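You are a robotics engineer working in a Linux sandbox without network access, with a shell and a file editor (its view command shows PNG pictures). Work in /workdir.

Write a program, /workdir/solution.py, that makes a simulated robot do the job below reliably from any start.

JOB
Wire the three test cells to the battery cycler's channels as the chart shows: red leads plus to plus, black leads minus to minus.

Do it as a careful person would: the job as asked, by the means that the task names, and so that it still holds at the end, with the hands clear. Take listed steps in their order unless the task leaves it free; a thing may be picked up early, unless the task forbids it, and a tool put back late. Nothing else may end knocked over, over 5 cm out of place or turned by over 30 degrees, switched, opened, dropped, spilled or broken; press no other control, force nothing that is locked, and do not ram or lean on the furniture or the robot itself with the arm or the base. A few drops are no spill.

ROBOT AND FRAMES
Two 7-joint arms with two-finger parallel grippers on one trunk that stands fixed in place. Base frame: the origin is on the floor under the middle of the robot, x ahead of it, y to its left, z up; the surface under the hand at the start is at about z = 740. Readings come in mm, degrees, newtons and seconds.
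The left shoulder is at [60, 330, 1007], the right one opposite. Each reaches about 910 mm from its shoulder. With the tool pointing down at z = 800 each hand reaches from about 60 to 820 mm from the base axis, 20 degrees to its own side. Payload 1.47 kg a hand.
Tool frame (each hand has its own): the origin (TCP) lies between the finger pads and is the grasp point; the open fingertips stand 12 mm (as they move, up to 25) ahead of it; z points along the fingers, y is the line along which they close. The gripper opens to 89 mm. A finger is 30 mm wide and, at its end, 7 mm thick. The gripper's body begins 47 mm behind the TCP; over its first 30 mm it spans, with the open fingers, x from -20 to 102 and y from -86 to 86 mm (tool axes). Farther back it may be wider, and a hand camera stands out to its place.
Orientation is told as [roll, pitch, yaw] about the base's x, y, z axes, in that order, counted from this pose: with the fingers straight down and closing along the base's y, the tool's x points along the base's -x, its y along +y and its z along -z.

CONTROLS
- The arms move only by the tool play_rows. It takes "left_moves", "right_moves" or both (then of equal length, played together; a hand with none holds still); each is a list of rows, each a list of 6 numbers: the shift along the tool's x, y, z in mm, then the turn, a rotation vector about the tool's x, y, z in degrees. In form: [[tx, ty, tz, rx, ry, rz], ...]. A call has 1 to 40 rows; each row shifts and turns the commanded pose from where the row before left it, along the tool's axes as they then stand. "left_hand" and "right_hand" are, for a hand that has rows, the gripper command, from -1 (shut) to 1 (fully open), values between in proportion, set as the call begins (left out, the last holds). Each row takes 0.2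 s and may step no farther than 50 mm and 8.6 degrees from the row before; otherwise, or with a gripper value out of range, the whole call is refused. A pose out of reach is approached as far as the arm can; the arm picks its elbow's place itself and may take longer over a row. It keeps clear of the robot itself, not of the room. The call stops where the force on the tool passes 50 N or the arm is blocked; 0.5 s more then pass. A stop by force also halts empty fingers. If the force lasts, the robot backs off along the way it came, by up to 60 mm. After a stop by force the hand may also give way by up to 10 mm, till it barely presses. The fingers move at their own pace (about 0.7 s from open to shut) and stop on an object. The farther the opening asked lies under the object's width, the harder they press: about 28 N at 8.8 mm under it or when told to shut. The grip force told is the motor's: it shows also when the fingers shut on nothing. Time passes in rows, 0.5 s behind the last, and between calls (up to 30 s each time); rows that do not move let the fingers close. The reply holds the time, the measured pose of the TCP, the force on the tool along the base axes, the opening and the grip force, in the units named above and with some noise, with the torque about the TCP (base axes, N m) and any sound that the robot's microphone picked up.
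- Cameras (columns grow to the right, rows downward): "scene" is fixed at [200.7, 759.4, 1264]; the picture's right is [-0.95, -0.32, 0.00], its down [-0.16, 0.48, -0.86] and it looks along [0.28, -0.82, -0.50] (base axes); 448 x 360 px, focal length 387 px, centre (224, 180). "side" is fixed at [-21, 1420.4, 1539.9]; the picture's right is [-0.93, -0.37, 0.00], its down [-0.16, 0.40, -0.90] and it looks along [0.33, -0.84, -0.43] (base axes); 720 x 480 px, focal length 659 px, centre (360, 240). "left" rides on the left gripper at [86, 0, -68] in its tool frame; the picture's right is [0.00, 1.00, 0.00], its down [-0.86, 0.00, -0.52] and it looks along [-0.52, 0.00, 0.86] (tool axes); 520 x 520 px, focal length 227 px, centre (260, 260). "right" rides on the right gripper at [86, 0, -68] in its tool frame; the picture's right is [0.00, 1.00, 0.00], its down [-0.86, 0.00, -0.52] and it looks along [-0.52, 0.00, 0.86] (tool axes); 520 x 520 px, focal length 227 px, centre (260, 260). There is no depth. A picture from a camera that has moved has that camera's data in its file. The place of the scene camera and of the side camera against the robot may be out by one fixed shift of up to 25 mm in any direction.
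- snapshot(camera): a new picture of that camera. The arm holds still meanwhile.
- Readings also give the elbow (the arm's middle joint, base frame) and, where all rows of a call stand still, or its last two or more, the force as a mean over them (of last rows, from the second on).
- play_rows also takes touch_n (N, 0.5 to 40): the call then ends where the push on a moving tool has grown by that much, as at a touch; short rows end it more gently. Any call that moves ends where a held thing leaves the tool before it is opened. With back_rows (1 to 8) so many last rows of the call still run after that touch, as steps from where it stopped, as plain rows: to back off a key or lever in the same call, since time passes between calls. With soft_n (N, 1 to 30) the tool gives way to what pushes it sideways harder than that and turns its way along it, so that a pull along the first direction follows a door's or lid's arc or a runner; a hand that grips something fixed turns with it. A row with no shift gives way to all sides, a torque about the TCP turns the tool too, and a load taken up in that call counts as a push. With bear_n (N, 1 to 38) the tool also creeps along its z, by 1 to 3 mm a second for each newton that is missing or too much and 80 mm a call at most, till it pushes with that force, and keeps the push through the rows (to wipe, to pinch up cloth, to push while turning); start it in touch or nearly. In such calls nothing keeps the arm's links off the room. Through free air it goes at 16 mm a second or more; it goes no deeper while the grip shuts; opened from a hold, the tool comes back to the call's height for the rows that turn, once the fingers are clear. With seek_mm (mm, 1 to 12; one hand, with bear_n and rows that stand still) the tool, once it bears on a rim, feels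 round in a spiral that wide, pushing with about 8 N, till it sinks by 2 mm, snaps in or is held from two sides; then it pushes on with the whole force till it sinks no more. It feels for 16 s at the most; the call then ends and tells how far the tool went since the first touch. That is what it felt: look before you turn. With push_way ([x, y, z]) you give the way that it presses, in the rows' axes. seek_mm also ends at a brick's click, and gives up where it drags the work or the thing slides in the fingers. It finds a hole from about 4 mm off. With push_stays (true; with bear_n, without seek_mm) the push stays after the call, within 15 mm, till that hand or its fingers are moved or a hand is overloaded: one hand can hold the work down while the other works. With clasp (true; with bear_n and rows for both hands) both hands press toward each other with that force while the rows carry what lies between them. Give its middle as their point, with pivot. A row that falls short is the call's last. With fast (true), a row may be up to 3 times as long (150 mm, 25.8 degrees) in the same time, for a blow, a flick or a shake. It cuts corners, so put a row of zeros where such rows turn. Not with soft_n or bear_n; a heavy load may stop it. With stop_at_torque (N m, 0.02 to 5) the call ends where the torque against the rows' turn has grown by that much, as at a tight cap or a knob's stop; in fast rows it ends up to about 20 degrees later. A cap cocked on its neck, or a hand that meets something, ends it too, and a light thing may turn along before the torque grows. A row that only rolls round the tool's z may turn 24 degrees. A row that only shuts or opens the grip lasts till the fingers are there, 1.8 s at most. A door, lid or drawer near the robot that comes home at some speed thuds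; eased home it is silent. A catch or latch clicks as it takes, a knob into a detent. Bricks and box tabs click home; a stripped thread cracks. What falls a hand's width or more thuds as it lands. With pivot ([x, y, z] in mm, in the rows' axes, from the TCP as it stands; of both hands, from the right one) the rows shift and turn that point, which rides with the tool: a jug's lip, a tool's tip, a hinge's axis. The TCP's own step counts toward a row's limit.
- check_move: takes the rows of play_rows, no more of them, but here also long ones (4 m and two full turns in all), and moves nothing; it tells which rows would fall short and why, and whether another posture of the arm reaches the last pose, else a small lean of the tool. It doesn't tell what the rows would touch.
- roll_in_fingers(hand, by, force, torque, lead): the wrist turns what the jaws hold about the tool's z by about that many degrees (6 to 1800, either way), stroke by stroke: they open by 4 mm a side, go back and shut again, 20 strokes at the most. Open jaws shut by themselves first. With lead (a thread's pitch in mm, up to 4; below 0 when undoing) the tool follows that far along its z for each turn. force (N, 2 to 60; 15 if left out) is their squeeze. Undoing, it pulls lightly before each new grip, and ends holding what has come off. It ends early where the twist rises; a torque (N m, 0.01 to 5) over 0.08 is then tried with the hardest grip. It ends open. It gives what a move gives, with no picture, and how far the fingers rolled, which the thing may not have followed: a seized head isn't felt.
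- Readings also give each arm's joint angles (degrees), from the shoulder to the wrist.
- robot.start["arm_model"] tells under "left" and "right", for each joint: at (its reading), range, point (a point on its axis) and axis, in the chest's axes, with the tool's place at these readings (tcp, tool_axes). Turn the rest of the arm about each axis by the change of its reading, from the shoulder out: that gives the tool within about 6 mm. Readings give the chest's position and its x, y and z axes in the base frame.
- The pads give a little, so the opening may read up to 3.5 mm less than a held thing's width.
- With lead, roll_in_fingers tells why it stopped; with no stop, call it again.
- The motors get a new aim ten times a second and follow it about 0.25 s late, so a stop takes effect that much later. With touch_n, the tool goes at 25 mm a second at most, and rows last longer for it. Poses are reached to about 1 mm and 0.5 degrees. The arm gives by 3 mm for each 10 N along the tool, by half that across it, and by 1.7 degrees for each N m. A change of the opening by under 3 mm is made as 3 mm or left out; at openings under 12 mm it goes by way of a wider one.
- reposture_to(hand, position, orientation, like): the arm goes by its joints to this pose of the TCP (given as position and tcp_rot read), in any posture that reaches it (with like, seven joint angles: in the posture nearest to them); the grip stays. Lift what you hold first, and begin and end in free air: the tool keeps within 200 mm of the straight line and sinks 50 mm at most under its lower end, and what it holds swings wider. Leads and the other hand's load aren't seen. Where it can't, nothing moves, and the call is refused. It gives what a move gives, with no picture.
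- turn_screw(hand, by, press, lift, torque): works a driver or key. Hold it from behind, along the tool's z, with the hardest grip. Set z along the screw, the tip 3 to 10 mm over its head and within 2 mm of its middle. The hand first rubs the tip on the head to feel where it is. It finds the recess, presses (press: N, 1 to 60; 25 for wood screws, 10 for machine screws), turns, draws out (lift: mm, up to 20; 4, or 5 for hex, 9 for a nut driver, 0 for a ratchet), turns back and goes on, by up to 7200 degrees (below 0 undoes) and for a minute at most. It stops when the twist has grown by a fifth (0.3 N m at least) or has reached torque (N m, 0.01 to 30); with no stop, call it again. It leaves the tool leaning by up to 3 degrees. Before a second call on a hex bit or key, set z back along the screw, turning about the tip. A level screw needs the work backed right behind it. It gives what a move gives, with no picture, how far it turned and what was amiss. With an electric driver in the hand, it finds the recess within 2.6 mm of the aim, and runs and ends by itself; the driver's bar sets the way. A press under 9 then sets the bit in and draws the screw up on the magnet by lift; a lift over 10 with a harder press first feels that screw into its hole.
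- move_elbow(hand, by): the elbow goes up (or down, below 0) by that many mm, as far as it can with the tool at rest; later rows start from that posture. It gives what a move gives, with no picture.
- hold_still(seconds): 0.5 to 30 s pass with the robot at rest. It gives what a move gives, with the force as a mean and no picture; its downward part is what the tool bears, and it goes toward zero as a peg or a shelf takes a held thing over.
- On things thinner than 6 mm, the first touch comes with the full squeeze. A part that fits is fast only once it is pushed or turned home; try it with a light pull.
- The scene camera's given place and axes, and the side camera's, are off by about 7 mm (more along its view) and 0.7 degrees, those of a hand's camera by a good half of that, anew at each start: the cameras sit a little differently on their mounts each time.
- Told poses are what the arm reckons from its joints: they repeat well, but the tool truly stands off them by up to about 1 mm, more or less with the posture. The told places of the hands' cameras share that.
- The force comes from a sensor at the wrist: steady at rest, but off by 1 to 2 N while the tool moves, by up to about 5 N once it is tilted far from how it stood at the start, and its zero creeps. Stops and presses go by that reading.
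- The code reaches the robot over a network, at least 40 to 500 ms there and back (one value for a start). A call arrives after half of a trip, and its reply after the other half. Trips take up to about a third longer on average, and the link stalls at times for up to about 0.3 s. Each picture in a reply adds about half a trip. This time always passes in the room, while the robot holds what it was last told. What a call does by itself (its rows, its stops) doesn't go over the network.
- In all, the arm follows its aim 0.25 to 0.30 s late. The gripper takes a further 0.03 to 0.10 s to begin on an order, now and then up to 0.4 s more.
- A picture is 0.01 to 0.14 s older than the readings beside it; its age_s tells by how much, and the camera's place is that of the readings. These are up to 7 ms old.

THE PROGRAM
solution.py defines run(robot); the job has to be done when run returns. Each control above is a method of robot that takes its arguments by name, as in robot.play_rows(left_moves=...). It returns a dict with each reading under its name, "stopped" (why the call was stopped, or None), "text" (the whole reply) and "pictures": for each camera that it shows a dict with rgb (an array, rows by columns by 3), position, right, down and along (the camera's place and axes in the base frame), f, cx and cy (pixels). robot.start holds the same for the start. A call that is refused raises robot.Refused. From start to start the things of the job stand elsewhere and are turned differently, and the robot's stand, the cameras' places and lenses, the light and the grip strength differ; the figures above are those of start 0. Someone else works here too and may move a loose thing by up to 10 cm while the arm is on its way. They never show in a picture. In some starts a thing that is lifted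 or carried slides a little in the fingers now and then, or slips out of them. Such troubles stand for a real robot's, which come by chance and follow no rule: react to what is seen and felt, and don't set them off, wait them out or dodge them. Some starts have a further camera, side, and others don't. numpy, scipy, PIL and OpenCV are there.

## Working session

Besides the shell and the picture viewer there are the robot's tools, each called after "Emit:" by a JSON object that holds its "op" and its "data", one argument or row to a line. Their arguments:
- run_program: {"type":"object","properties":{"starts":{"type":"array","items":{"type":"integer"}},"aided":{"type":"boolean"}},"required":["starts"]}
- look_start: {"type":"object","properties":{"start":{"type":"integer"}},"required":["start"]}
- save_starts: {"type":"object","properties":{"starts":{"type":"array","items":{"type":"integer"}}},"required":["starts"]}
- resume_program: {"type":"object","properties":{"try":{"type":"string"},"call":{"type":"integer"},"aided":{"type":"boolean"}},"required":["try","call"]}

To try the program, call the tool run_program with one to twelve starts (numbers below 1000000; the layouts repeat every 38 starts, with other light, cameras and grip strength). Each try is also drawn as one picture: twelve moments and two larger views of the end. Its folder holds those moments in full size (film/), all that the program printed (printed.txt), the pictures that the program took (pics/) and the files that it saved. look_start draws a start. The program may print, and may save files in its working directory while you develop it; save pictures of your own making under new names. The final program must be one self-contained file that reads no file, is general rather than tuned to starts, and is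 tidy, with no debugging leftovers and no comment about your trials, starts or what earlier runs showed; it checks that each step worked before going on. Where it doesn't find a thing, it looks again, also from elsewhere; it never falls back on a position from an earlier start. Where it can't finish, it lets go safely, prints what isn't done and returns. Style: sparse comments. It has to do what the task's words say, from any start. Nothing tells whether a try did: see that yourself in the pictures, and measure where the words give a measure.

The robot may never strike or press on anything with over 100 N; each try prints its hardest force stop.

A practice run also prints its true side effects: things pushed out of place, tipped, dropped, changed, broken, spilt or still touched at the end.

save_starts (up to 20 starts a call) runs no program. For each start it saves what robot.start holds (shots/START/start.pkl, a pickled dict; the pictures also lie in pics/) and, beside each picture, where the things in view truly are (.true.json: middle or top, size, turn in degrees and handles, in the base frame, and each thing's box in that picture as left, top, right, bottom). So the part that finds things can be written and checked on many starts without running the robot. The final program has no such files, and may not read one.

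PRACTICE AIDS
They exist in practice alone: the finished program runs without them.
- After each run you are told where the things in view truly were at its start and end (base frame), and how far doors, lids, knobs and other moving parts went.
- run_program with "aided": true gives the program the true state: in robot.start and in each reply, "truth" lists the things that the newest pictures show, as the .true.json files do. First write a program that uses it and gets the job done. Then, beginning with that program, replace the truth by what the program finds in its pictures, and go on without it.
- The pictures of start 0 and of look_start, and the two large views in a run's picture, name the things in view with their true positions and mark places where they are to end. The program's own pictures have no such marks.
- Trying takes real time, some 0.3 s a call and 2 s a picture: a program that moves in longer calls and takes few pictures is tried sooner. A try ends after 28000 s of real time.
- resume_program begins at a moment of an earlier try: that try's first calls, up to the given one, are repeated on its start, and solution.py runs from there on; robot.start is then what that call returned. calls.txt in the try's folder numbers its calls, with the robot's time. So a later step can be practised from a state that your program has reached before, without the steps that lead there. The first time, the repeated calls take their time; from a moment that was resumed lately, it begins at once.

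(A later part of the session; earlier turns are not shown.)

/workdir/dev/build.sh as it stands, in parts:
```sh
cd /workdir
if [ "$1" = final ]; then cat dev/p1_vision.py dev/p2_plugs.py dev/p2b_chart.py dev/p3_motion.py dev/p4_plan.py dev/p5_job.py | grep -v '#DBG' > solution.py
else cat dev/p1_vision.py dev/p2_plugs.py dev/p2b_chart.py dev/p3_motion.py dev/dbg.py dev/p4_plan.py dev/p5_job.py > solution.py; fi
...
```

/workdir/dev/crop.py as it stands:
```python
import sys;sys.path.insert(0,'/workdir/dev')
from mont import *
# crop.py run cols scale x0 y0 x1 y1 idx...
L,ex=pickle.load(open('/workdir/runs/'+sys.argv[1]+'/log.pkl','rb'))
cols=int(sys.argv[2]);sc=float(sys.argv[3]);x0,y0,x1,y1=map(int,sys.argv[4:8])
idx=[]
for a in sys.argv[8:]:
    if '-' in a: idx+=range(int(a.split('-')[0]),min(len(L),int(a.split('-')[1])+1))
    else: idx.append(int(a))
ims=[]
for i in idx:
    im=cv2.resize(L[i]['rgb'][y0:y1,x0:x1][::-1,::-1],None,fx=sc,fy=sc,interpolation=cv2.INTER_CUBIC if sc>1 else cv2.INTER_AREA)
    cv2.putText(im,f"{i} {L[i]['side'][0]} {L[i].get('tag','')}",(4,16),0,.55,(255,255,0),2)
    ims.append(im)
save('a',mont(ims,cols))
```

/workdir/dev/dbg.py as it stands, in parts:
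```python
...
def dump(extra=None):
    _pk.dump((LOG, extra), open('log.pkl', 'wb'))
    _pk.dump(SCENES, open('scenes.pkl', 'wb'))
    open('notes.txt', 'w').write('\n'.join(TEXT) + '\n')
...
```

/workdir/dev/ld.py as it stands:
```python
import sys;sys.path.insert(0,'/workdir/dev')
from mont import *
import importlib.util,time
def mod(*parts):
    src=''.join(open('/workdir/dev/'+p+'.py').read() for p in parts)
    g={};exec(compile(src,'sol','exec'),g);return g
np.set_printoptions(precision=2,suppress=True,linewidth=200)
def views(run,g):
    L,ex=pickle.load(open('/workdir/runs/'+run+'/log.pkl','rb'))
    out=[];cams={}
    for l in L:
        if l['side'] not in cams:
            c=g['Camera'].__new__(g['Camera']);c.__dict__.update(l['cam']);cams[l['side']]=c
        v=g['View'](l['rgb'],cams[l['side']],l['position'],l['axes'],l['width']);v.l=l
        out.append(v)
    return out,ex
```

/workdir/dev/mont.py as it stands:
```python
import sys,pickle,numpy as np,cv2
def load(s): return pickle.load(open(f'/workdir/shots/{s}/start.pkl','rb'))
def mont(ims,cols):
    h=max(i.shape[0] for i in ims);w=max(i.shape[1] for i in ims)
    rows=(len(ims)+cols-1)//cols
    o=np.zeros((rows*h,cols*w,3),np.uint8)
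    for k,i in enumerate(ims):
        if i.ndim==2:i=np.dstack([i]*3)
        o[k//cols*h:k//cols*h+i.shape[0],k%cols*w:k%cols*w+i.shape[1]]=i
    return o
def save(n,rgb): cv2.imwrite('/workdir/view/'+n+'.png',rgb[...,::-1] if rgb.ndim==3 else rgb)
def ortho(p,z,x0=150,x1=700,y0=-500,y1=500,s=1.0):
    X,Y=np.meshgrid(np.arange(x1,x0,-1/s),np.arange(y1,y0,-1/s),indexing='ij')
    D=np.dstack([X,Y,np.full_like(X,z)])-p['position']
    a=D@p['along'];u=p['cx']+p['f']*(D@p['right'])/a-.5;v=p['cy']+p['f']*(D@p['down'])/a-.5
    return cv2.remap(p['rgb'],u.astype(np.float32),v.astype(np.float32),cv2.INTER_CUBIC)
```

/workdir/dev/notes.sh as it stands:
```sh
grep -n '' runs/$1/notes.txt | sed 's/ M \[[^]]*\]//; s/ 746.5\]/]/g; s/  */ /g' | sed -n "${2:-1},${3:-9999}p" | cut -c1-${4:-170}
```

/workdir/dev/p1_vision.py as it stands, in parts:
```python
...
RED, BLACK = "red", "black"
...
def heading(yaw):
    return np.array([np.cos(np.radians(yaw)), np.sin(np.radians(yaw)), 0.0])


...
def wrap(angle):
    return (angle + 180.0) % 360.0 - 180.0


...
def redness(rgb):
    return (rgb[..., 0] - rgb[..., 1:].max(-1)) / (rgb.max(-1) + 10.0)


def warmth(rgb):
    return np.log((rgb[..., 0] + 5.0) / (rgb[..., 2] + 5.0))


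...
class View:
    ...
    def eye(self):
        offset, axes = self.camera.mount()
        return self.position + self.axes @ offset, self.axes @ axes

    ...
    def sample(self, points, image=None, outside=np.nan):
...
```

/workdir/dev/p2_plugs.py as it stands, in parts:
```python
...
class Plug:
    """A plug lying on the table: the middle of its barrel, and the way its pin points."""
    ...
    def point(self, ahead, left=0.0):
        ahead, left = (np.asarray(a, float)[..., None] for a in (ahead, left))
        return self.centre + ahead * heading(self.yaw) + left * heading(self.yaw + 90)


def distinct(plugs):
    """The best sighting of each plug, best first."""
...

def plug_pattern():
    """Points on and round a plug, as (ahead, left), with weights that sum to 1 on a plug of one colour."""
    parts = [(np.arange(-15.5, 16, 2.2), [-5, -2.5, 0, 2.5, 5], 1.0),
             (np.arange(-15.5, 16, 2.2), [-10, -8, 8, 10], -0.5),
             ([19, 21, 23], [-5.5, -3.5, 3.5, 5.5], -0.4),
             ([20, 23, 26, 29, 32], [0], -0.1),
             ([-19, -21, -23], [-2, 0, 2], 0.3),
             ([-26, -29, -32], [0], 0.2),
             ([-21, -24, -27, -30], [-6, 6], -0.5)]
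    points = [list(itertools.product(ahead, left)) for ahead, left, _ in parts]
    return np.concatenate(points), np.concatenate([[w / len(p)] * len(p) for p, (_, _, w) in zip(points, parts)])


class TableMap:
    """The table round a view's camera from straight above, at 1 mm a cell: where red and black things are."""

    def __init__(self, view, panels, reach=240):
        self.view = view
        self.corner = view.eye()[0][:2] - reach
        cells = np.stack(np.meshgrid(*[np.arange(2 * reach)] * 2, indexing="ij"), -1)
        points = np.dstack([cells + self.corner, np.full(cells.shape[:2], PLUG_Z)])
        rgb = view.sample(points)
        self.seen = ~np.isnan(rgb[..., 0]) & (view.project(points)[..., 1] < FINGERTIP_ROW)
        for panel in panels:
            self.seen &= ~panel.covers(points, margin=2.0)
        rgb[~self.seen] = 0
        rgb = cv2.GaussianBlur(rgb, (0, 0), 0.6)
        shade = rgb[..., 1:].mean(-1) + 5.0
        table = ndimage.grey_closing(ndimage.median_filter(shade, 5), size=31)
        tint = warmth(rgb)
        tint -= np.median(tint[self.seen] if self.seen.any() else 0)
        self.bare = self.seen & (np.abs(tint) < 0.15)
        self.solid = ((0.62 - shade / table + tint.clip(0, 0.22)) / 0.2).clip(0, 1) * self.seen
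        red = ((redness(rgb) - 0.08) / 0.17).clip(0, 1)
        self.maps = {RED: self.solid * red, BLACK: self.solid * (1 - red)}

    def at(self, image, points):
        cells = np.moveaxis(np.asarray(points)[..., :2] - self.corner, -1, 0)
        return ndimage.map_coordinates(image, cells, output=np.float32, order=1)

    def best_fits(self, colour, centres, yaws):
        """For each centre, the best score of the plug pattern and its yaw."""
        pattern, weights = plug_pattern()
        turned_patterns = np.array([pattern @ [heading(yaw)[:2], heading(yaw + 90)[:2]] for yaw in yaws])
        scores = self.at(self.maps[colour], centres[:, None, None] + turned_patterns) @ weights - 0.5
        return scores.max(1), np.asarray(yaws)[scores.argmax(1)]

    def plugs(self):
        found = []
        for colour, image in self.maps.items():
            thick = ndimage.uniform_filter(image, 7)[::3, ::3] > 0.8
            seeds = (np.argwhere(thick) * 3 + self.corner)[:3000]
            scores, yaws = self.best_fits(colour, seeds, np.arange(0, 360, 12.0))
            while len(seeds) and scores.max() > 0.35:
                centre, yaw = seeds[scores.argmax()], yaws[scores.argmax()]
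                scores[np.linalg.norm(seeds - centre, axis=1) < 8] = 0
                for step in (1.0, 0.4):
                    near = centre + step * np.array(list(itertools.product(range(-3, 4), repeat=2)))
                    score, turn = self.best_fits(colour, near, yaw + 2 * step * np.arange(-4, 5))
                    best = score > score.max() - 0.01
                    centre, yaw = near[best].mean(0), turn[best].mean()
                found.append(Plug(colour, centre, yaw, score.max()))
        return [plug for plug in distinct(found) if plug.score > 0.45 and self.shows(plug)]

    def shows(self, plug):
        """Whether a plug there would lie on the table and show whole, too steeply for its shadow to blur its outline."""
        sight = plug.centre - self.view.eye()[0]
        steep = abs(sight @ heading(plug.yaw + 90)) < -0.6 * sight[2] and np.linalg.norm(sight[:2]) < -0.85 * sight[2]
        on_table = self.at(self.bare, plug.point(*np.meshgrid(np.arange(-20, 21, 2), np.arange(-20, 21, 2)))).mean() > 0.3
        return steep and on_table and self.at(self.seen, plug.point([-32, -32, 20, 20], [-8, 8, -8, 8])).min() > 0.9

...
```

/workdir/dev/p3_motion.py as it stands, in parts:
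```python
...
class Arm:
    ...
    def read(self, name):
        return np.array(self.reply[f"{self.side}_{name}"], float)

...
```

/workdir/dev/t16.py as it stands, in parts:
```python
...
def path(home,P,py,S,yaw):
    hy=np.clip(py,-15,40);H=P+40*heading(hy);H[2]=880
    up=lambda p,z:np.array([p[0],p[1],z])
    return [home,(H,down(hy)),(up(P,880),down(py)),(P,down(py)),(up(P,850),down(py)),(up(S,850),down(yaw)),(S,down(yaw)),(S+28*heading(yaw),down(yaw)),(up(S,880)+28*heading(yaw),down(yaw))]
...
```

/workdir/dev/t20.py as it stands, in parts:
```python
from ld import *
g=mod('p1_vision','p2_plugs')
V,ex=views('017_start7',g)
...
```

View /workdir/view/m.png

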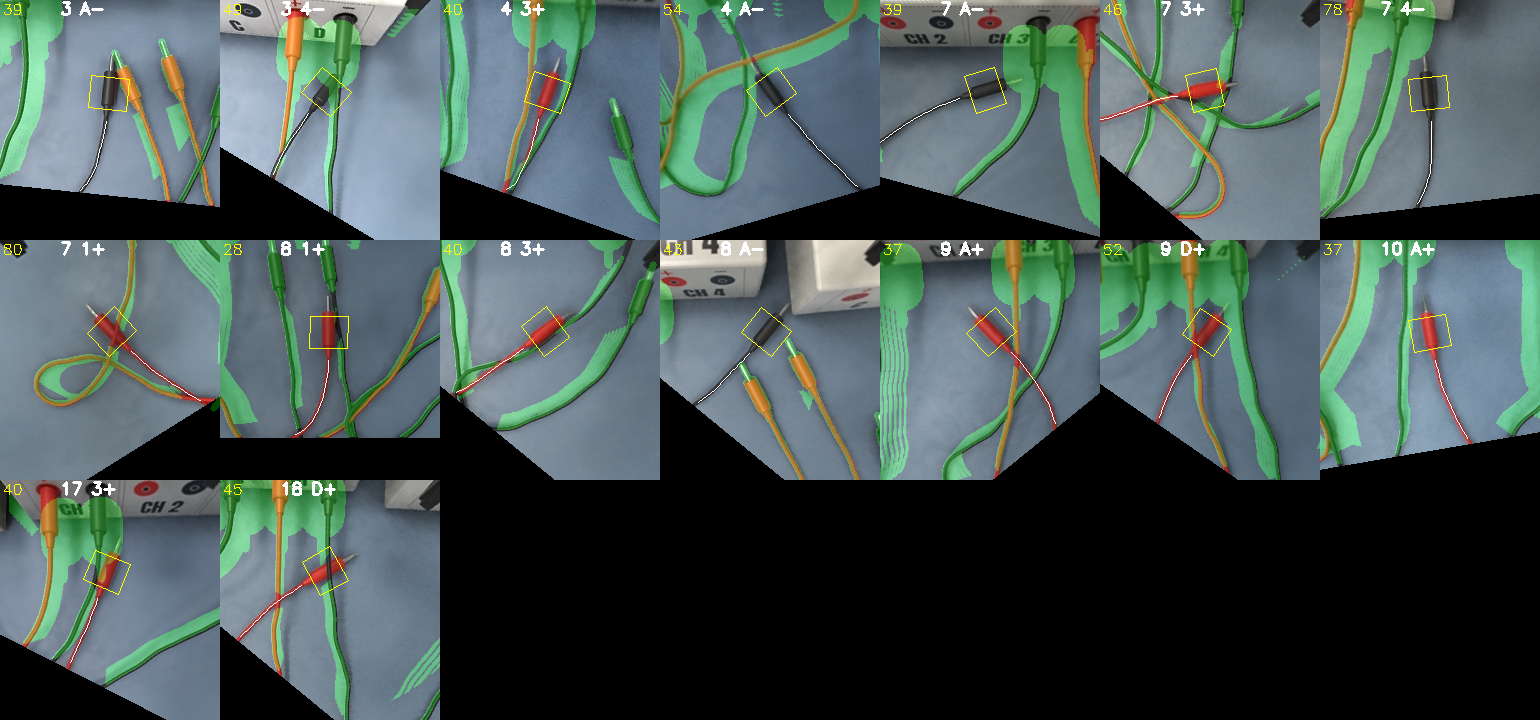

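```bash
cd /workdir && ls runs | tr '\n' ' '; cat > dev/t21.py <<'EOF'
from ld import *
import glob,os
g=mod('p1_vision','p2_plugs')
src=open('p2_plugs.py').read()
TM=g['TableMap']; wrap=g['wrap']
g2=mod('p1_vision'); exec(src.replace("return [plug for plug in distinct(found) if plug.score > 0.45 and self.shows(plug)]","return found").replace("scores.max() > 0.35","scores.max() > 0.25"),g2)
TM=g2['TableMap']
part=int(sys.argv[1])
runs=sorted(r.split('/')[-1] for r in glob.glob('/workdir/runs/01[3-7]_*') if os.path.exists(r+'/log.pkl'))[part::2]
A,B=np.meshgrid(np.arange(-40,41.),np.arange(-14,15.),indexing='ij')
D=[]
for run in runs:
    V,ex=views(run,g2)
    if not ex or len(ex)!=3: continue
    P=[g2['Panel'](n,p) for n,p in zip((4,8,4),ex)]
    for i,v in enumerate(V):
        if v.l.get('tag') not in('hover','search','survey','<listcomp>') or not v.l['truth']: continue
        t=TM(v,P)
        T=[x for x in v.l['truth'] if 'banana' in x['name'] and x['centre'][2]<775]
        found=t.plugs()
        hit=set()
        for p in found:
            lab=0
            for k,x in enumerate(T):
                if not x['name'].startswith(p.colour): continue
                c=np.array(x['centre']); e=v.eye()[0]; c=e+(c-e)*(746.5-e[2])/(c[2]-e[2])
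                d=np.linalg.norm(p.point(4)-c); dy=abs(wrap(2*(x['yaw']+90-p.yaw))/2)
                if d<6 and dy<10: lab=1; hit.add(k)
                elif d<20 and lab==0: lab=2
            if lab==0 and p.colour=='black' and len(v.l['truth'])>=16 and p.centre[1]<ex[1][1]-150: lab=-1
            pts=p.point(A,B)
            D.append(dict(run=run,i=i,colour=p.colour,c=p.centre,yaw=p.yaw,score=p.score,shows=bool(t.shows(p)),lab=lab,rgb=np.nan_to_num(v.sample(pts)).astype(np.float16),own=t.at(t.maps[p.colour],pts).astype(np.float16),solid=t.at(t.solid,pts).astype(np.float16)))
        for k,x in enumerate(T):
            if k not in hit:
                ps=[g2['Plug'](x['name'].split()[0],np.array(x['centre']),x['yaw']+90+f) for f in (0,180)]
                if all(t.shows(p) for p in ps): print('MISS',run,i,x['name'][0],x['centre'],x['yaw']+90,x['tilt'],flush=True)
pickle.dump(D,open(f'/tmp/cand{part}.pkl','wb'));print(len(D))
EOF
cd dev; (timeout 570 python3 t21.py 0 > /tmp/c0.txt 2>&1 &  timeout 570 python3 t21.py 1 > /tmp/c1.txt 2>&1; wait); tail -n 25 /tmp/c0.txt /tmp/c1.txt
```

```text
002_start0 003_start0 003_start1 003_start5 004_start0 005_start0 006_start0 007_start10 007_start11 007_start12 007_start14 007_start15 007_start17 007_start19 007_start2 007_start4 007_start8 008_start0 009_start0 010_start0 011_start1 012_start0 013_start2 013_start3 014_start0 014_start1 014_start2 014_start3 014_start4 014_start5 015_start2 015_start3 016_start17 017_start10 017_start17 017_start18 017_start2 017_start3 017_start4 017_start6 017_start7 017_start8 017_start9 ==> /tmp/c0.txt <==
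5497

==> /tmp/c1.txt <==
MISS 014_start3 192 r [565.0, -3.0, 750.0] 168.0 75
MISS 014_start3 193 r [565.0, -3.0, 750.0] 168.0 75
MISS 014_start3 195 r [565.0, -3.0, 750.0] 168.0 75
MISS 014_start3 196 r [565.0, -3.0, 750.0] 168.0 75
MISS 014_start3 198 r [565.0, -3.0, 750.0] 168.0 75
MISS 014_start3 199 r [565.0, -3.0, 750.0] 168.0 75
MISS 014_start3 220 r [565.0, -3.0, 750.0] 168.0 75
MISS 014_start3 221 r [565.0, -3.0, 750.0] 168.0 75
MISS 014_start3 223 r [565.0, -3.0, 750.0] 168.0 75
MISS 014_start3 225 r [565.0, -3.0, 750.0] 168.0 75
MISS 014_start3 227 r [565.0, -3.0, 750.0] 168.0 75
MISS 014_start3 234 r [565.0, -3.0, 750.0] 168.0 75
MISS 017_start7 47 r [373.0, 175.0, 750.0] 260.0 91
MISS 017_start7 51 r [373.0, 175.0, 750.0] 260.0 91
MISS 017_start7 54 r [373.0, 175.0, 750.0] 260.0 91
MISS 017_start7 57 r [373.0, 175.0, 750.0] 260.0 91
MISS 017_start7 83 r [412.0, 145.0, 748.0] 42.0 81
MISS 017_start7 84 r [412.0, 145.0, 748.0] 42.0 81
MISS 017_start7 85 r [412.0, 145.0, 748.0] 42.0 81
MISS 017_start7 87 r [412.0, 145.0, 748.0] 42.0 81
MISS 017_start7 88 r [412.0, 145.0, 748.0] 42.0 81
MISS 017_start7 90 r [412.0, 145.0, 748.0] 42.0 81
MISS 017_start7 93 r [412.0, 145.0, 748.0] 42.0 81
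MISS 017_start7 94 r [412.0, 145.0, 748.0] 42.0 81
7871
```

```bash
cd /workdir/dev && cat > t22.py <<'EOF'
from ld import *
D=pickle.load(open('/tmp/cand0.pkl','rb'))+pickle.load(open('/tmp/cand1.pkl','rb'))
D=[d for d in D if d['shows']]
for col in('red','black'):
    for lab in(1,0,2,-1):
        s=np.array([d['score'] for d in D if d['colour']==col and d['lab']==lab])
        print(col,lab,len(s),np.histogram(s,[.2,.35,.45,.55,.66,.75,.85,1.1])[0])
def tile(d):
    im=cv2.resize(d['rgb'].astype(np.float32).clip(0,255).astype(np.uint8)[::-1,::-1],None,fx=2,fy=2,interpolation=cv2.INTER_CUBIC)
    cv2.putText(im,'%d'%(100*d['score']),(0,10),0,.4,(255,255,0),1);return im
def uniq(L):
    o=[]
    for d in L:
        if not any(e['run']==d['run'] and np.linalg.norm(e['c']-d['c'])<6 for e in o): o.append(d)
    return o
pos=uniq(sorted([d for d in D if d['lab']==1],key=lambda d:d['score']))[:56]
neg=uniq(sorted([d for d in D if d['lab']==0],key=lambda d:-d['score']))[:56]
nr=uniq(sorted([d for d in D if d['lab']==2],key=lambda d:-d['score']))[:28]
save('a',mont([tile(d) for d in pos+neg+nr],28))
EOF
python3 t22.py
```

```text
red 1 1143 [  0   1   5  75 127 224 711]
red 0 1642 [ 219 1121  262   39    1    0    0]
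red 2 857 [  8  92 423 128 108  58  40]
red -1 0 [0 0 0 0 0 0 0]
black 1 592 [  0   1  19  45  41 106 380]
black 0 471 [ 58 243 144  16   5   2   3]
black 2 599 [  4  44 147 282  80  41   1]
black -1 796 [ 47 186 146 117  75  68 157]
```

View /workdir/view/a.png

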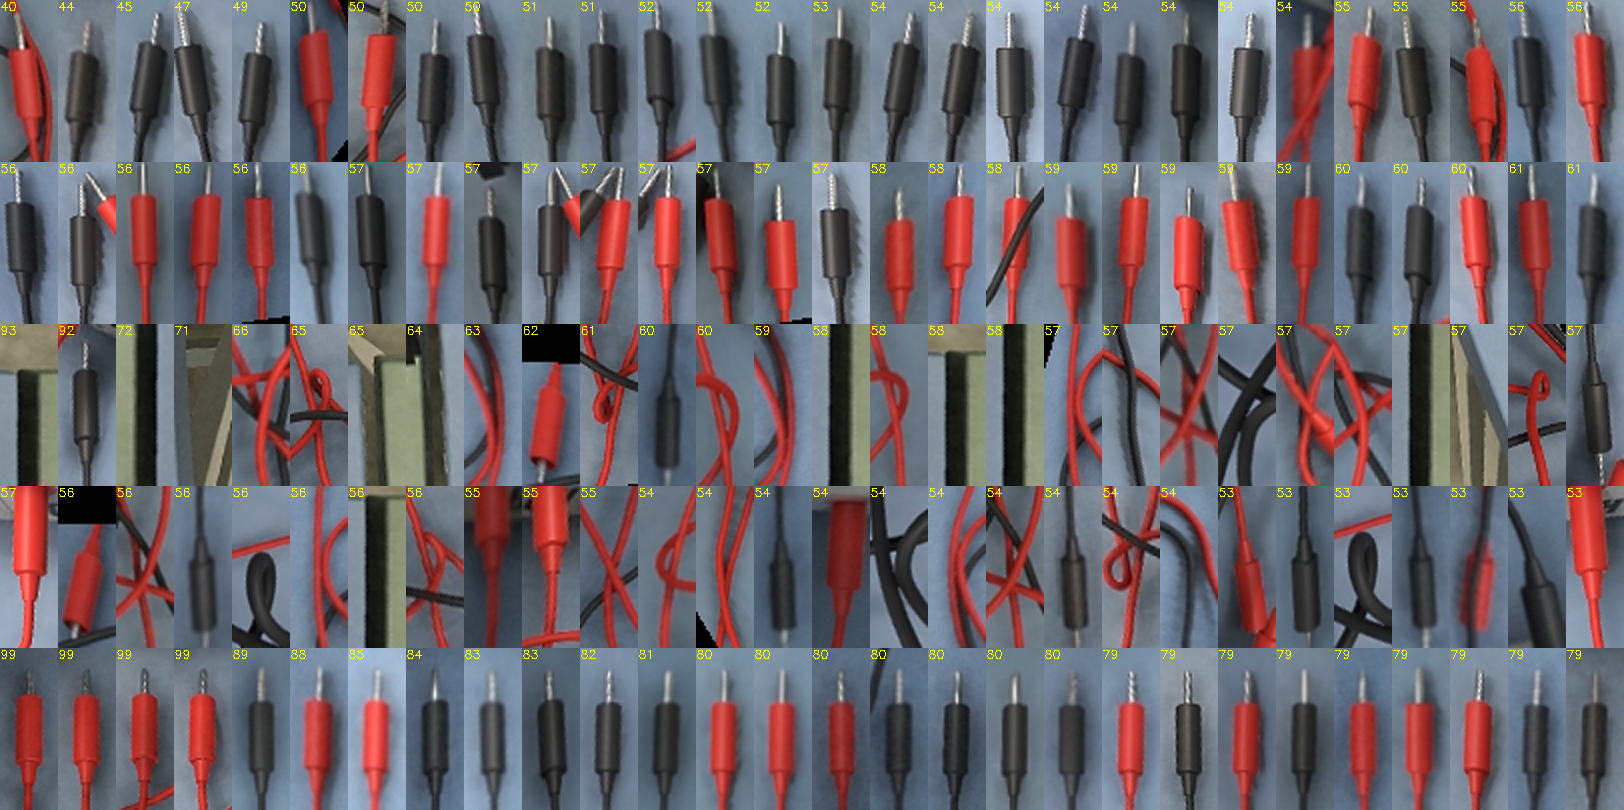

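```bash
cd /workdir/dev && cat > t23.py <<'EOF'
from ld import *
g=mod('p1_vision')
D=pickle.load(open('/tmp/cand0.pkl','rb'))+pickle.load(open('/tmp/cand1.pkl','rb'))
D=[d for d in D if d['shows'] and d['lab'] in(0,1)]
best={}
for d in D:
    k=(d['run'],d['i'],d['colour'])
    best.setdefault(k,[]).append(d)
D=[d for L in best.values() for d in L if not any(e['score']>d['score'] and np.linalg.norm(e['c']-d['c'])<22 for e in L)]
def feats(d):
    rgb=d['rgb'].astype(np.float32); solid=d['solid'].astype(np.float32)
    w=g['warmth'](rgb); bg=(solid<0.1)&(rgb.sum(-1)>0)
    tint=w-np.percentile(w[bg],35) if bg.sum()>50 else w*0
    red=g['redness'](rgb)
    sh=rgb[...,1:].mean(-1); ratio=sh/np.percentile(sh[bg],70) if bg.sum()>50 else sh*0
    pin=(slice(40+20,40+33),slice(13,16))
    lr=np.log(rgb[40-13:40+14,10:19,0]+10)
    rough=np.abs(np.diff(lr[::3],axis=0)).mean()
    rough2=np.abs(lr-np.median(lr,0)).mean()
    return [tint[pin].mean(),ratio[pin].mean(),red[pin].mean(),rough,rough2,d['own'][40-14:40+15,10:19].astype(np.float32).mean()]
F=np.array([feats(d) for d in D]);lab=np.array([d['lab'] for d in D]);col=np.array([d['colour'] for d in D]);sc=np.array([d['score'] for d in D])
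for c in('red','black'):
  for l in(1,0):
    m=(lab==l)&(col==c)&(sc>0.4)
    print(c,l,m.sum())
    for k,n in enumerate('tint ratio red rough rough2 fill'.split()): print('   ',n.ljust(7),np.array2string(np.percentile(F[m,k],[1,5,25,50,75,95,99]),precision=3))
EOF
python3 t23.py
```

```text
red 1 604
    tint    [0.087 0.151 0.189 0.217 0.249 0.294 0.326]
    ratio   [0.561 0.825 0.986 1.079 1.186 1.33  1.452]
    red     [-0.119 -0.099 -0.067 -0.045 -0.024  0.003  0.028]
    rough   [0.004 0.005 0.007 0.009 0.012 0.027 0.221]
    rough2  [0.004 0.005 0.007 0.01  0.013 0.044 0.237]
    fill    [0.922 0.974 1.    1.    1.    1.    1.   ]
red 0 332
    tint    [-0.013 -0.006  0.003  0.024  0.957  1.612  1.693]
    ratio   [0.212 0.322 0.479 0.833 0.989 1.027 1.055]
    red     [-0.265 -0.222 -0.174 -0.127  0.416  0.687  0.709]
    rough   [0.019 0.034 0.069 0.107 0.161 0.238 0.368]
    rough2  [0.022 0.046 0.095 0.142 0.184 0.267 0.328]
    fill    [0.547 0.567 0.621 0.667 0.757 0.925 0.985]
black 1 368
    tint    [0.014 0.06  0.189 0.225 0.256 0.293 0.323]
    ratio   [0.566 0.634 0.94  1.055 1.174 1.322 1.45 ]
    red     [-0.205 -0.138 -0.082 -0.053 -0.026 -0.001  0.028]
    rough   [0.011 0.014 0.02  0.026 0.032 0.042 0.054]
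    rough2  [0.011 0.014 0.019 0.025 0.032 0.048 0.075]
    fill    [0.888 0.972 0.999 1.    1.    1.    1.   ]
black 0 57
    tint    [-0.018 -0.004  0.018  0.123  0.257  0.68   0.99 ]
    ratio   [0.143 0.217 0.324 0.751 0.932 1.128 1.132]
    red     [-0.262 -0.229 -0.174 -0.051  0.026  0.265  0.452]
    rough   [0.028 0.04  0.062 0.098 0.182 0.283 0.307]
    rough2  [0.026 0.041 0.085 0.135 0.22  0.287 0.331]
    fill    [0.571 0.609 0.65  0.695 0.815 1.    1.   ]
```

```bash
cd /workdir/dev && python3 - <<'EOF'
s=open('p2_plugs.py').read()
old=s[s.index('def plug_pattern():'):s.index('class TableMap:')]
new='''def plug_pattern():
    """Points on and round a plug, as (ahead, left), with their weights for its colour and for metal."""
    barrel = np.arange(-15.5, 16, 2.2)
    parts = [(barrel, [-5, -2.5, 0, 2.5, 5], 0.9, 0.0),
             (barrel, [-10, -8, 8, 10], -0.35, 0.0),
             ([19, 21, 23], [-5.5, -3.5, 3.5, 5.5], -0.25, 0.0),
             ([20, 23, 26, 29, 32], [0], 0.0, 0.3),
             ([26, 29, 32], [-5, 5], 0.0, -0.3),
             ([-19, -21, -23], [-2, 0, 2], 0.2, 0.0),
             ([-26, -29, -32], [0], 0.1, 0.0),
             ([-21, -24, -27, -30], [-6, 6], -0.3, 0.0)]
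    return np.array([[a, b, *np.divide(weights, len(ahead) * len(left))]
                     for ahead, left, *weights in parts for a in ahead for b in left])


'''
s=s.replace(old,new)
old=s[s.index('        tint = warmth(rgb)\n'):s.index('    def at(self, image')]
new='''        tint, yellow = warmth(rgb), np.log((rgb[..., 1] + 5) / (rgb[..., 2] + 5))
        for image in (tint, yellow):
            image -= np.median(image[self.seen] if self.seen.any() else 0)
        self.bare = self.seen & (np.abs(tint) < 0.15)
        self.solid = ((0.62 - shade / table + tint.clip(0, 0.22)) / 0.2).clip(0, 1) * self.seen
        self.metal = (yellow / 0.08).clip(0, 1) * (1 - self.solid) * self.seen
        self.tone = np.log(rgb[..., 0] + 10)
        red = ((redness(rgb) - 0.08) / 0.17).clip(0, 1)
        self.maps = {RED: self.solid * red, BLACK: self.solid * (1 - red)}

'''
s=s.replace(old,new)
old=s[s.index('        pattern, weights = plug_pattern()'):s.index('        return scores.max(1)')]
new='''        pattern = plug_pattern()
        points = centres[:, None, None] + [pattern[:, :2] @ [heading(yaw)[:2], heading(yaw + 90)[:2]] for yaw in yaws]
        scores = sum(self.at(image, points[:, :, weights != 0]) @ weights[weights != 0]
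                     for image, weights in zip((self.maps[colour], self.metal), pattern[:, 2:].T)) - 0.5
'''
s=s.replace(old,new)
s=s.replace('''                found.append(Plug(colour, centre, yaw, score.max()))
''','''                found.append(Plug(colour, centre, yaw, score.max()))
        for plug in found:
            tones = self.at(self.tone, plug.point(*np.mgrid[-13:14, -4:5]))
            plug.rough = np.median(np.abs(tones - np.median(tones, 0)))
''')
open('p2_new.py','w').write(s)
EOF
cat > t24.py <<'EOF'
from ld import *
import glob,os
src=open('p2_new.py').read()
g2=mod('p1_vision'); exec(src.replace("plug.score > 0.45","plug.score > 0.3").replace("scores.max() > 0.35","scores.max() > 0.25"),g2)
TM=g2['TableMap']; wrap=g2['wrap']
part=int(sys.argv[1])
D0=pickle.load(open(f'/tmp/cand{part}.pkl','rb'))
sel=sorted({(d['run'],d['i']) for d in D0 if d['run'].startswith('017') or (d['shows'] and d['lab']==0 and d['score']>.5)})
A,B=np.meshgrid(np.arange(-40,41.),np.arange(-14,15.),indexing='ij')
D=[];last=None
for run,i in sel:
    if run!=last: V,ex=views(run,g2);last=run;P=[g2['Panel'](n,p) for n,p in zip((4,8,4),ex)]
    v=V[i];t=TM(v,P)
    T=[x for x in v.l['truth'] if 'banana' in x['name'] and x['centre'][2]<775]
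    hit=set()
    for p in t.plugs():
        lab=0;err=None
        for k,x in enumerate(T):
            if not x['name'].startswith(p.colour): continue
            c=np.array(x['centre']); e=v.eye()[0]; c=e+(c-e)*(746.5-e[2])/(c[2]-e[2])
            d=np.linalg.norm(p.point(4)-c); dy=wrap(2*(x['yaw']+90-p.yaw))/2
            if d<7 and abs(dy)<12: lab=1; hit.add(k); err=((c-p.centre)@g2['heading'](p.yaw),(c-p.centre)@g2['heading'](p.yaw+90),dy)
            elif d<20 and lab==0: lab=2
        if lab==0 and p.colour=='black' and len(v.l['truth'])>=16 and p.centre[1]<ex[1][1]-100: lab=-1
        D.append(dict(run=run,i=i,colour=p.colour,c=p.centre,yaw=p.yaw,score=p.score,rough=getattr(p,'rough',0),lab=lab,err=err,rgb=np.nan_to_num(v.sample(p.point(A,B))).astype(np.float16)))
    for k,x in enumerate(T):
        if k not in hit:
            ps=[g2['Plug'](x['name'].split()[0],np.array(x['centre']),x['yaw']+90+f) for f in (0,180)]
            if all(t.shows(p) for p in ps): print('MISS',run,i,x['name'][0],x['centre'],x['yaw']+90,x['tilt'],flush=True)
pickle.dump(D,open(f'/tmp/new{part}.pkl','wb'));print(len(sel),len(D))
EOF
cat > t25.py <<'EOF'
from ld import *
D=pickle.load(open('/tmp/new0.pkl','rb'))+pickle.load(open('/tmp/new1.pkl','rb'))
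K=float(sys.argv[1])
for d in D: d['s']=d['score']-K*d['rough']
for col in('red','black'):
    for lab in(1,0,2):
        s=np.array([d['s'] for d in D if d['colour']==col and d['lab']==lab])
        print(col,lab,len(s),np.histogram(s,[-9,.3,.35,.4,.45,.5,.55,.6,.7,.8,1.1])[0])
E=np.array([d['err'] for d in D if d['lab']==1]);print(np.percentile(E,[1,10,50,90,99],axis=0).T)
def tile(d):
    im=cv2.resize(d['rgb'].astype(np.float32).clip(0,255).astype(np.uint8)[::-1,::-1],None,fx=2,fy=2,interpolation=cv2.INTER_CUBIC)
    cv2.putText(im,'%d %d'%(100*d['score'],100*d['rough']),(0,10),0,.4,(255,255,0),1);return im
def uniq(L):
    o=[]
    for d in L:
        if not any(e['run']==d['run'] and np.linalg.norm(e['c']-d['c'])<6 for e in o): o.append(d)
    return o
pos=uniq(sorted([d for d in D if d['lab']==1],key=lambda d:d['s']))[:28]
neg=uniq(sorted([d for d in D if d['lab']==0],key=lambda d:-d['s']))[:28]
nr=uniq(sorted([d for d in D if d['lab']==2],key=lambda d:-d['s']))[:28]
save('a',mont([tile(d) for d in pos+neg+nr],28))
EOF
(timeout 570 python3 t24.py 0 > /tmp/c0.txt 2>&1 &  timeout 570 python3 t24.py 1 > /tmp/c1.txt 2>&1; wait); tail -n 15 /tmp/c0.txt /tmp/c1.txt; python3 t25.py 2
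```

```text
==> /tmp/c0.txt <==
160 405

==> /tmp/c1.txt <==
MISS 014_start3 139 r [565.0, -3.0, 750.0] 168.0 75
MISS 014_start3 175 r [565.0, -3.0, 750.0] 168.0 75
MISS 014_start3 192 r [565.0, -3.0, 750.0] 168.0 75
MISS 014_start3 195 r [565.0, -3.0, 750.0] 168.0 75
MISS 014_start3 196 r [565.0, -3.0, 750.0] 168.0 75
MISS 014_start3 198 r [565.0, -3.0, 750.0] 168.0 75
MISS 014_start3 221 r [565.0, -3.0, 750.0] 168.0 75
MISS 014_start3 234 r [565.0, -3.0, 750.0] 168.0 75
MISS 017_start7 0 b [533.0, 178.0, 746.0] 30.0 90
MISS 017_start7 57 r [373.0, 175.0, 750.0] 260.0 91
MISS 017_start7 84 r [412.0, 145.0, 748.0] 42.0 81
MISS 017_start7 85 r [412.0, 145.0, 748.0] 42.0 81
MISS 017_start7 90 r [412.0, 145.0, 748.0] 42.0 81
MISS 017_start7 94 r [412.0, 145.0, 748.0] 42.0 81
241 477
red 1 414 [  0   0   2   2   2   2   5  11  15 375]
red 0 65 [49 10  5  1  0  0  0  0  0  0]
red 2 22 [5 0 0 1 0 0 1 5 7 3]
black 1 240 [  0   0   0   0   0   3   3  10  14 210]
black 0 17 [10  1  1  2  1  1  1  0  0  0]
black 2 1 [0 0 0 0 0 0 1 0 0 0]
[[ 0.37  1.88  3.07  4.46  5.67]
 [-1.71 -0.75  0.15  0.94  1.69]
 [-3.   -1.78 -0.35  0.66  1.77]]
```

View /workdir/view/a.png

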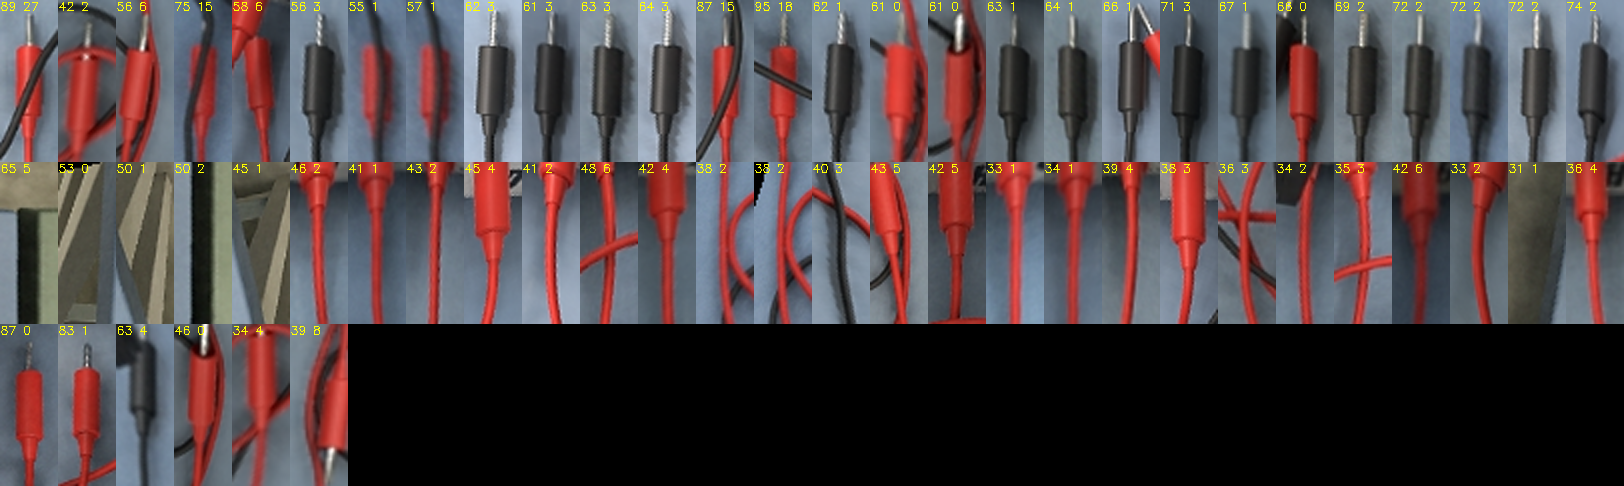

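```bash
cd /workdir/dev && python3 - <<'EOF'
s=open('p2_new.py').read()
s=s.replace('''        for plug in found:
            tones = self.at(self.tone, plug.point(*np.mgrid[-13:14, -4:5]))
            plug.rough = np.median(np.abs(tones - np.median(tones, 0)))
''','').replace("        self.tone = np.log(rgb[..., 0] + 10)\n","")
s=s.replace('''        return [plug for plug in distinct(found) if plug.score > 0.45 and self.shows(plug)]
''','''        found = [plug for plug in found if self.at(self.solid, plug.point(*np.mgrid[-14:15, -4:5])).mean() > 0.9]
        return [plug for plug in distinct(found) if plug.score > 0.45 and self.shows(plug)]
''')
s=s.replace('''        on_table = self.at(self.bare, plug.point(*np.meshgrid(np.arange(-20, 21, 2), np.arange(-20, 21, 2)))).mean() > 0.3
''','''        on_table = all(self.at(self.bare, plug.point(*np.mgrid[-30:31:2, side:side + 30:2])).mean() > 0.25 for side in (-38, 8))
''')
open('p2_new.py','w').write(s)
EOF
(timeout 570 python3 t24.py 0 > /tmp/c0.txt 2>&1 &  timeout 570 python3 t24.py 1 > /tmp/c1.txt 2>&1; wait); tail -n 15 /tmp/c0.txt /tmp/c1.txt | grep -v 014_start3; python3 t25.py 0
```

```text
==> /tmp/c0.txt <==
MISS 017_start18 28 b [484.0, 236.0, 746.0] 17.0 90
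MISS 017_start3 38 b [540.0, -177.0, 746.0] -6.0 90
MISS 017_start3 38 r [544.0, -195.0, 746.0] 23.0 90
MISS 017_start3 39 b [540.0, -177.0, 746.0] -6.0 90
160 386

==> /tmp/c1.txt <==
MISS 017_start7 0 b [533.0, 178.0, 746.0] 30.0 90
MISS 017_start7 38 r [575.0, 85.0, 747.0] 198.0 90
MISS 017_start7 57 r [373.0, 175.0, 750.0] 260.0 91
MISS 017_start7 84 r [412.0, 145.0, 748.0] 42.0 81
MISS 017_start7 85 r [412.0, 145.0, 748.0] 42.0 81
MISS 017_start7 89 r [412.0, 145.0, 748.0] 42.0 81
MISS 017_start7 90 r [412.0, 145.0, 748.0] 42.0 81
MISS 017_start7 93 r [412.0, 145.0, 748.0] 42.0 81
241 431
red 1 411 [  0   0   0   0   0   1   5  11   1 393]
red 0 24 [0 8 7 9 0 0 0 0 0 0]
red 2 21 [0 0 3 0 2 0 0 6 6 4]
black 1 237 [  0   0   0   0   0   0   1   9  15 212]
black 0 4 [0 1 3 0 0 0 0 0 0 0]
black 2 2 [0 0 1 0 0 0 0 1 0 0]
[[ 0.45  1.88  3.07  4.45  5.55]
 [-1.73 -0.75  0.15  0.93  1.69]
 [-3.   -1.8  -0.35  0.67  1.77]]
```

View /workdir/view/a.png

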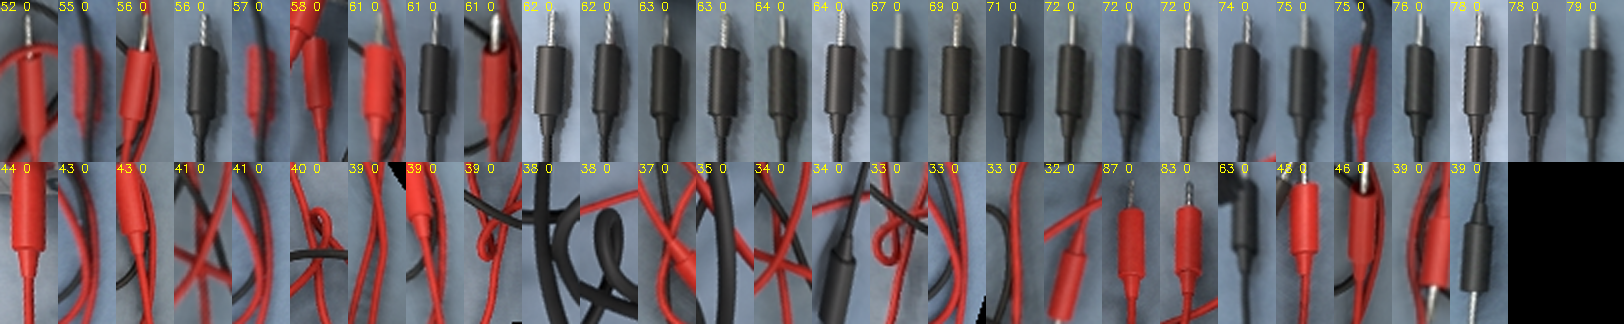

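```bash
cd /workdir/dev && cat > t26.py <<'EOF'
from ld import *
src=open('p2_new.py').read()
ims=[]
for size in (31,45):
  g=mod('p1_vision'); exec(src.replace('size=31','size=%d'%size),g)
  for run,i,c,yaw in(('017_start18',28,(484,236),17),('017_start3',38,(540,-177),-6),('017_start3',39,(540,-177),-6),('017_start7',38,(575,85),18),('017_start7',0,(533,178),30),('017_start7',90,(412,145),42),('014_start3',192,(565,-3),-12)):
    V,ex=views(run,g);P=[g['Panel'](n,p) for n,p in zip((4,8,4),ex)]
    t=g['TableMap'](V[i],P);p=g['Plug']('red',np.array(c),yaw);pts=p.point(*np.mgrid[-45:45,-30:30])
    a=[np.nan_to_num(V[i].sample(pts)),np.dstack([t.at(t.maps['red'],pts),t.at(t.metal,pts),t.at(t.maps['black'],pts)])*255]
    ims.append(cv2.resize(np.hstack([x[::-1,::-1] for x in a]).clip(0,255).astype(np.uint8),None,fx=2,fy=2))
    print(size,run,i,[(q.colour,q.centre[:2].round(),round(q.score,2)) for q in t.plugs() if np.linalg.norm(q.centre-p.centre)<30])
save('a',mont(ims,7))
EOF
python3 t26.py | sed 's/array//g;s/np.float64//g'
```

```text
31 017_start18 28 []
31 017_start3 38 [('red', ([ 531., -203.]), (0.49))]
31 017_start3 39 [('red', ([ 540., -196.]), (0.86))]
31 017_start7 38 []
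31 017_start7 0 []
31 017_start7 90 []
31 014_start3 192 [('red', ([564.,  -4.]), (0.73))]
45 017_start18 28 [('black', ([479., 234.]), (0.96))]
45 017_start3 38 [('red', ([ 542., -197.]), (0.8)), ('black', ([ 538., -178.]), (0.77))]
45 017_start3 39 [('red', ([ 540., -196.]), (0.89)), ('black', ([ 534., -176.]), (0.69))]
45 017_start7 38 [('red', ([574.,  84.]), (0.75))]
45 017_start7 0 []
45 017_start7 90 []
45 014_start3 192 [('red', ([564.,  -3.]), (0.72))]
```

View /workdir/view/a.png

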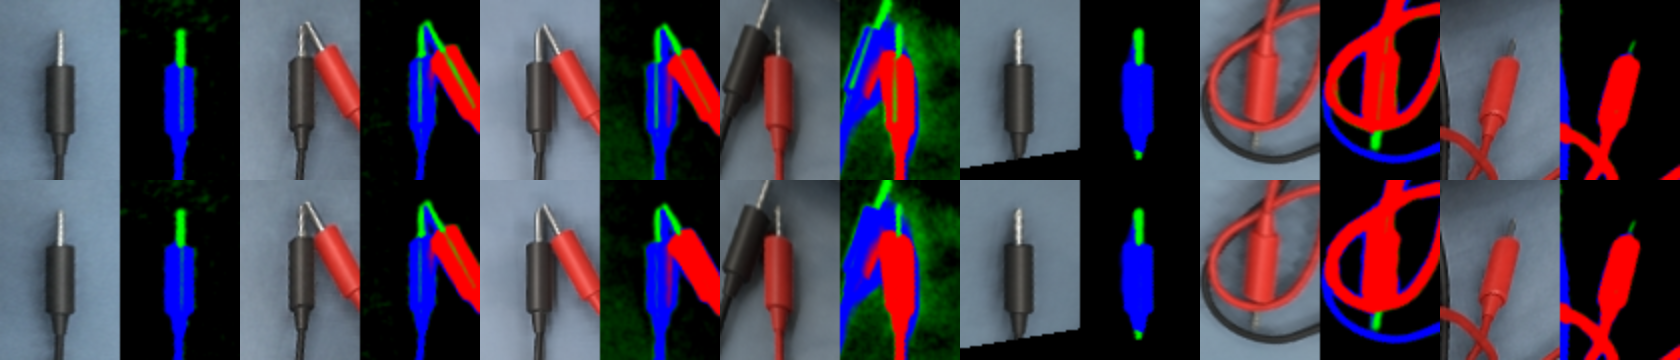

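```bash
cd /workdir/dev && python3 - <<'EOF'
s=open('p2_new.py').read()
s=s.replace('size=31','size=43').replace(".mean() > 0.9]\n",".mean() > 0.86]\n")
s=s.replace('''        self.solid = ((0.62 - shade / table + tint.clip(0, 0.22)) / 0.2).clip(0, 1) * self.seen
''','''        dark = (0.62 - shade / table + tint.clip(0, 0.22)) / 0.2
        self.solid = np.maximum(dark, (redness(rgb) - 0.25) / 0.1).clip(0, 1) * self.seen
''')
open('p2_new.py','w').write(s)
EOF
(timeout 570 python3 t24.py 0 > /tmp/c0.txt 2>&1 &  timeout 570 python3 t24.py 1 > /tmp/c1.txt 2>&1; wait); tail -n 25 /tmp/c0.txt /tmp/c1.txt | grep -v 014_start3; python3 t25.py 0
```

```text
==> /tmp/c0.txt <==
160 393

==> /tmp/c1.txt <==
MISS 017_start7 0 b [533.0, 178.0, 746.0] 30.0 90
MISS 017_start7 84 r [412.0, 145.0, 748.0] 42.0 81
MISS 017_start7 90 r [412.0, 145.0, 748.0] 42.0 81
241 454
red 1 417 [  0   0   0   0   1   3   6  11   5 391]
red 0 42 [ 0 11 22  9  0  0  0  0  0  0]
red 2 20 [0 1 3 0 0 0 1 5 6 4]
black 1 239 [  0   0   0   0   0   0   1  12  14 212]
black 0 6 [0 2 4 0 0 0 0 0 0 0]
black 2 1 [0 0 0 0 0 0 0 1 0 0]
[[-0.56  1.79  2.95  4.33  5.44]
 [-1.71 -0.82  0.14  0.9   1.68]
 [-3.   -1.8  -0.3   0.68  2.1 ]]
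```

```bash
cd /workdir && cp dev/p2_new.py dev/p2_plugs.py && python3 dev/crop.py 017_start18 1 2.2 150 240 370 470 49; cp view/a.png view/b.png; python3 dev/crop.py 017_start17 3 2.2 150 240 370 470 41 43 44; python3 -c "
import cv2,numpy as np
cv2.imwrite('view/c.png',np.hstack([cv2.imread('view/%s.png'%n) for n in 'ba'])[:,:])"; sh dev/notes.sh 017_start18 140 160 150;  sh dev/notes.sh 017_start17 116 134 150
```

```text
140:at red [496.9 -71.8] -60.3 95.9 blocked 232.2 0.0
141:SHIFT red [496.9 -71.8] -60.3 hold [443.4 2.6] -45.3 14.0 False 45.5 goal [407.9 96.1] 0.0 125.7
142:down 527.6 r [443.1, 2.2, 765.5] [-0.2, 0.2, -45.3] F [-0.3, 0.1, 0.0] w 13.6 0.0 stopped in row 2 (right hand): the force on the tool changed by 
143:held 528.9 r [443.1, 2.1, 765.4] [0.3, 0.1, -45.3] F [-0.1, 0.0, 0.0] w 3.7 27.7
144:drawn 535.0 r [408.3, 96.3, 768.3] [0.3, 0.1, -45.3] F [-0.2, 0.0, 0.1] w 3.7 28.6
145:[pic 47 right hover t=543]
146:moved red [450.8 15.1] [505.4 26.8] -36.6 93.0
147:[pic 48 right hover t=547]
148:at red [505.6 27.6] -33.0 89.5 blocked 28.9 326.9
149:SHIFT red [505.6 27.6] -33.0 hold [496.4 33.6] -53.0 30.9 True 9.1 goal [421.4 33.6] 41.0 30.9
150:down 553.6 r [496.5, 32.9, 766.1] [0.1, 0.1, -53.0] F [-0.4, -0.4, 1.7] w 30.4 0.1
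151:held 554.9 r [496.3, 32.7, 765.9] [0.1, 0.1, -53.0] F [-0.5, -0.2, 0.2] w 12.9 27.4
152:drawn 559.8 r [434.4, 32.5, 769.6] [0.1, -0.1, -18.7] F [0.1, 0.6, 0.0] w 12.9 28.3 stopped in row 6 (right hand): the force on the tool changed b
153:[pic 49 right hover t=566]
154:moved red [444.9 30.7] [462.2 43.9] -4.0 99.7
155:at red [462.2 43.9] -4.0 99.7 blocked 0.0 0.0
156:down 573.0 r [458.1, 44.3, 765.5] [0.0, -0.2, -3.8] F [-0.3, 0.0, 0.1] w 19.6 0.1
157:held 574.3 r [458.5, 44.2, 765.7] [0.0, -0.2, -3.8] F [-0.1, -0.1, 0.1] w 12.9 27.6
158:carry stop 581.2 r [462.3, 17.4, 850.0] [0.0, -0.2, -3.9] F [0.6, 3.9, -0.8] w 12.9 27.2 stopped in row 2 (right hand): the force on the tool chan
159:TROUBLE a red lead caught on something
160:===== red [462.2 43.9] -> cell D + 591.3
116:===== red [521.7 -28.1] -> CH 3 + 370.6
117:[pic 40 right hover t=373]
118:moved red [521.7 -28.1] [528. -8. ] -22.1 99.0
119:at red [528. -8. ] -22.1 99.0 blocked 416.3 344.9
120:SHIFT red [528. -8. ] -22.1 hold [505.8 1. ] -22.1 20.0 True 238.6 goal [478.3 -46.6] 10.1 36.9
121:down 378.9 r [506.2, 0.9, 766.3] [-0.3, 0.1, -22.2] F [0.4, 0.0, 0.1] w 21.5 0.0
122:held 379.9 r [506.2, 0.9, 766.4] [-0.3, 0.1, -21.7] F [0.3, -0.1, 0.0] w 12.8 21.5
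123:drawn 383.6 r [478.6, -46.8, 769.6] [-0.2, 0.0, -12.0] F [0.2, 0.8, -0.1] w 12.8 21.6
124:[pic 41 right hover t=389]
125:at red [497. -60. ] -49.7 88.1 blocked 346.2 28.1
126:SHIFT red [497. -60. ] -49.7 hold [450.4 -5.1] -52.7 14.0 False 0.0 goal [360. -47.9] 0.0 30.5
127:down 395.8 r [451.3, -4.5, 769.0] [0.2, 0.1, -52.6] F [-0.3, -0.5, 2.2] w 13.5 0.5 stopped in row 2 (right hand): the force on the tool changed by
128:down 396.9 r [451.1, -4.6, 769.0] [0.2, 0.1, -52.6] F [0.1, -0.4, 1.9] w 13.5 0.2 stopped in row 1 (right hand): the force on the tool changed by 
129:[pic 42 right hover t=402]
130:at red [496.5 -60.3] -55.1 91.8 blocked 275.3 0.0
131:SHIFT red [496.5 -60.3] -55.1 hold [505.7 -73.4] -75.1 30.9 True 1.8 goal [409.1 -99.3] 63.1 53.8
132:down 407.5 r [505.7, -73.5, 766.4] [0.3, -0.1, -75.1] F [0.2, 0.0, -0.1] w 30.5 0.0
133:held 408.7 r [505.8, -73.5, 766.5] [0.3, -0.1, -75.1] F [0.2, 0.0, 0.3] w 12.8 21.2
134:drawn 413.8 r [432.3, -94.8, 771.5] [0.4, -0.5, -23.9] F [3.9, 0.0, 0.4] w 12.8 22.2 stopped in row 8 (right hand): the force on the tool changed 
```

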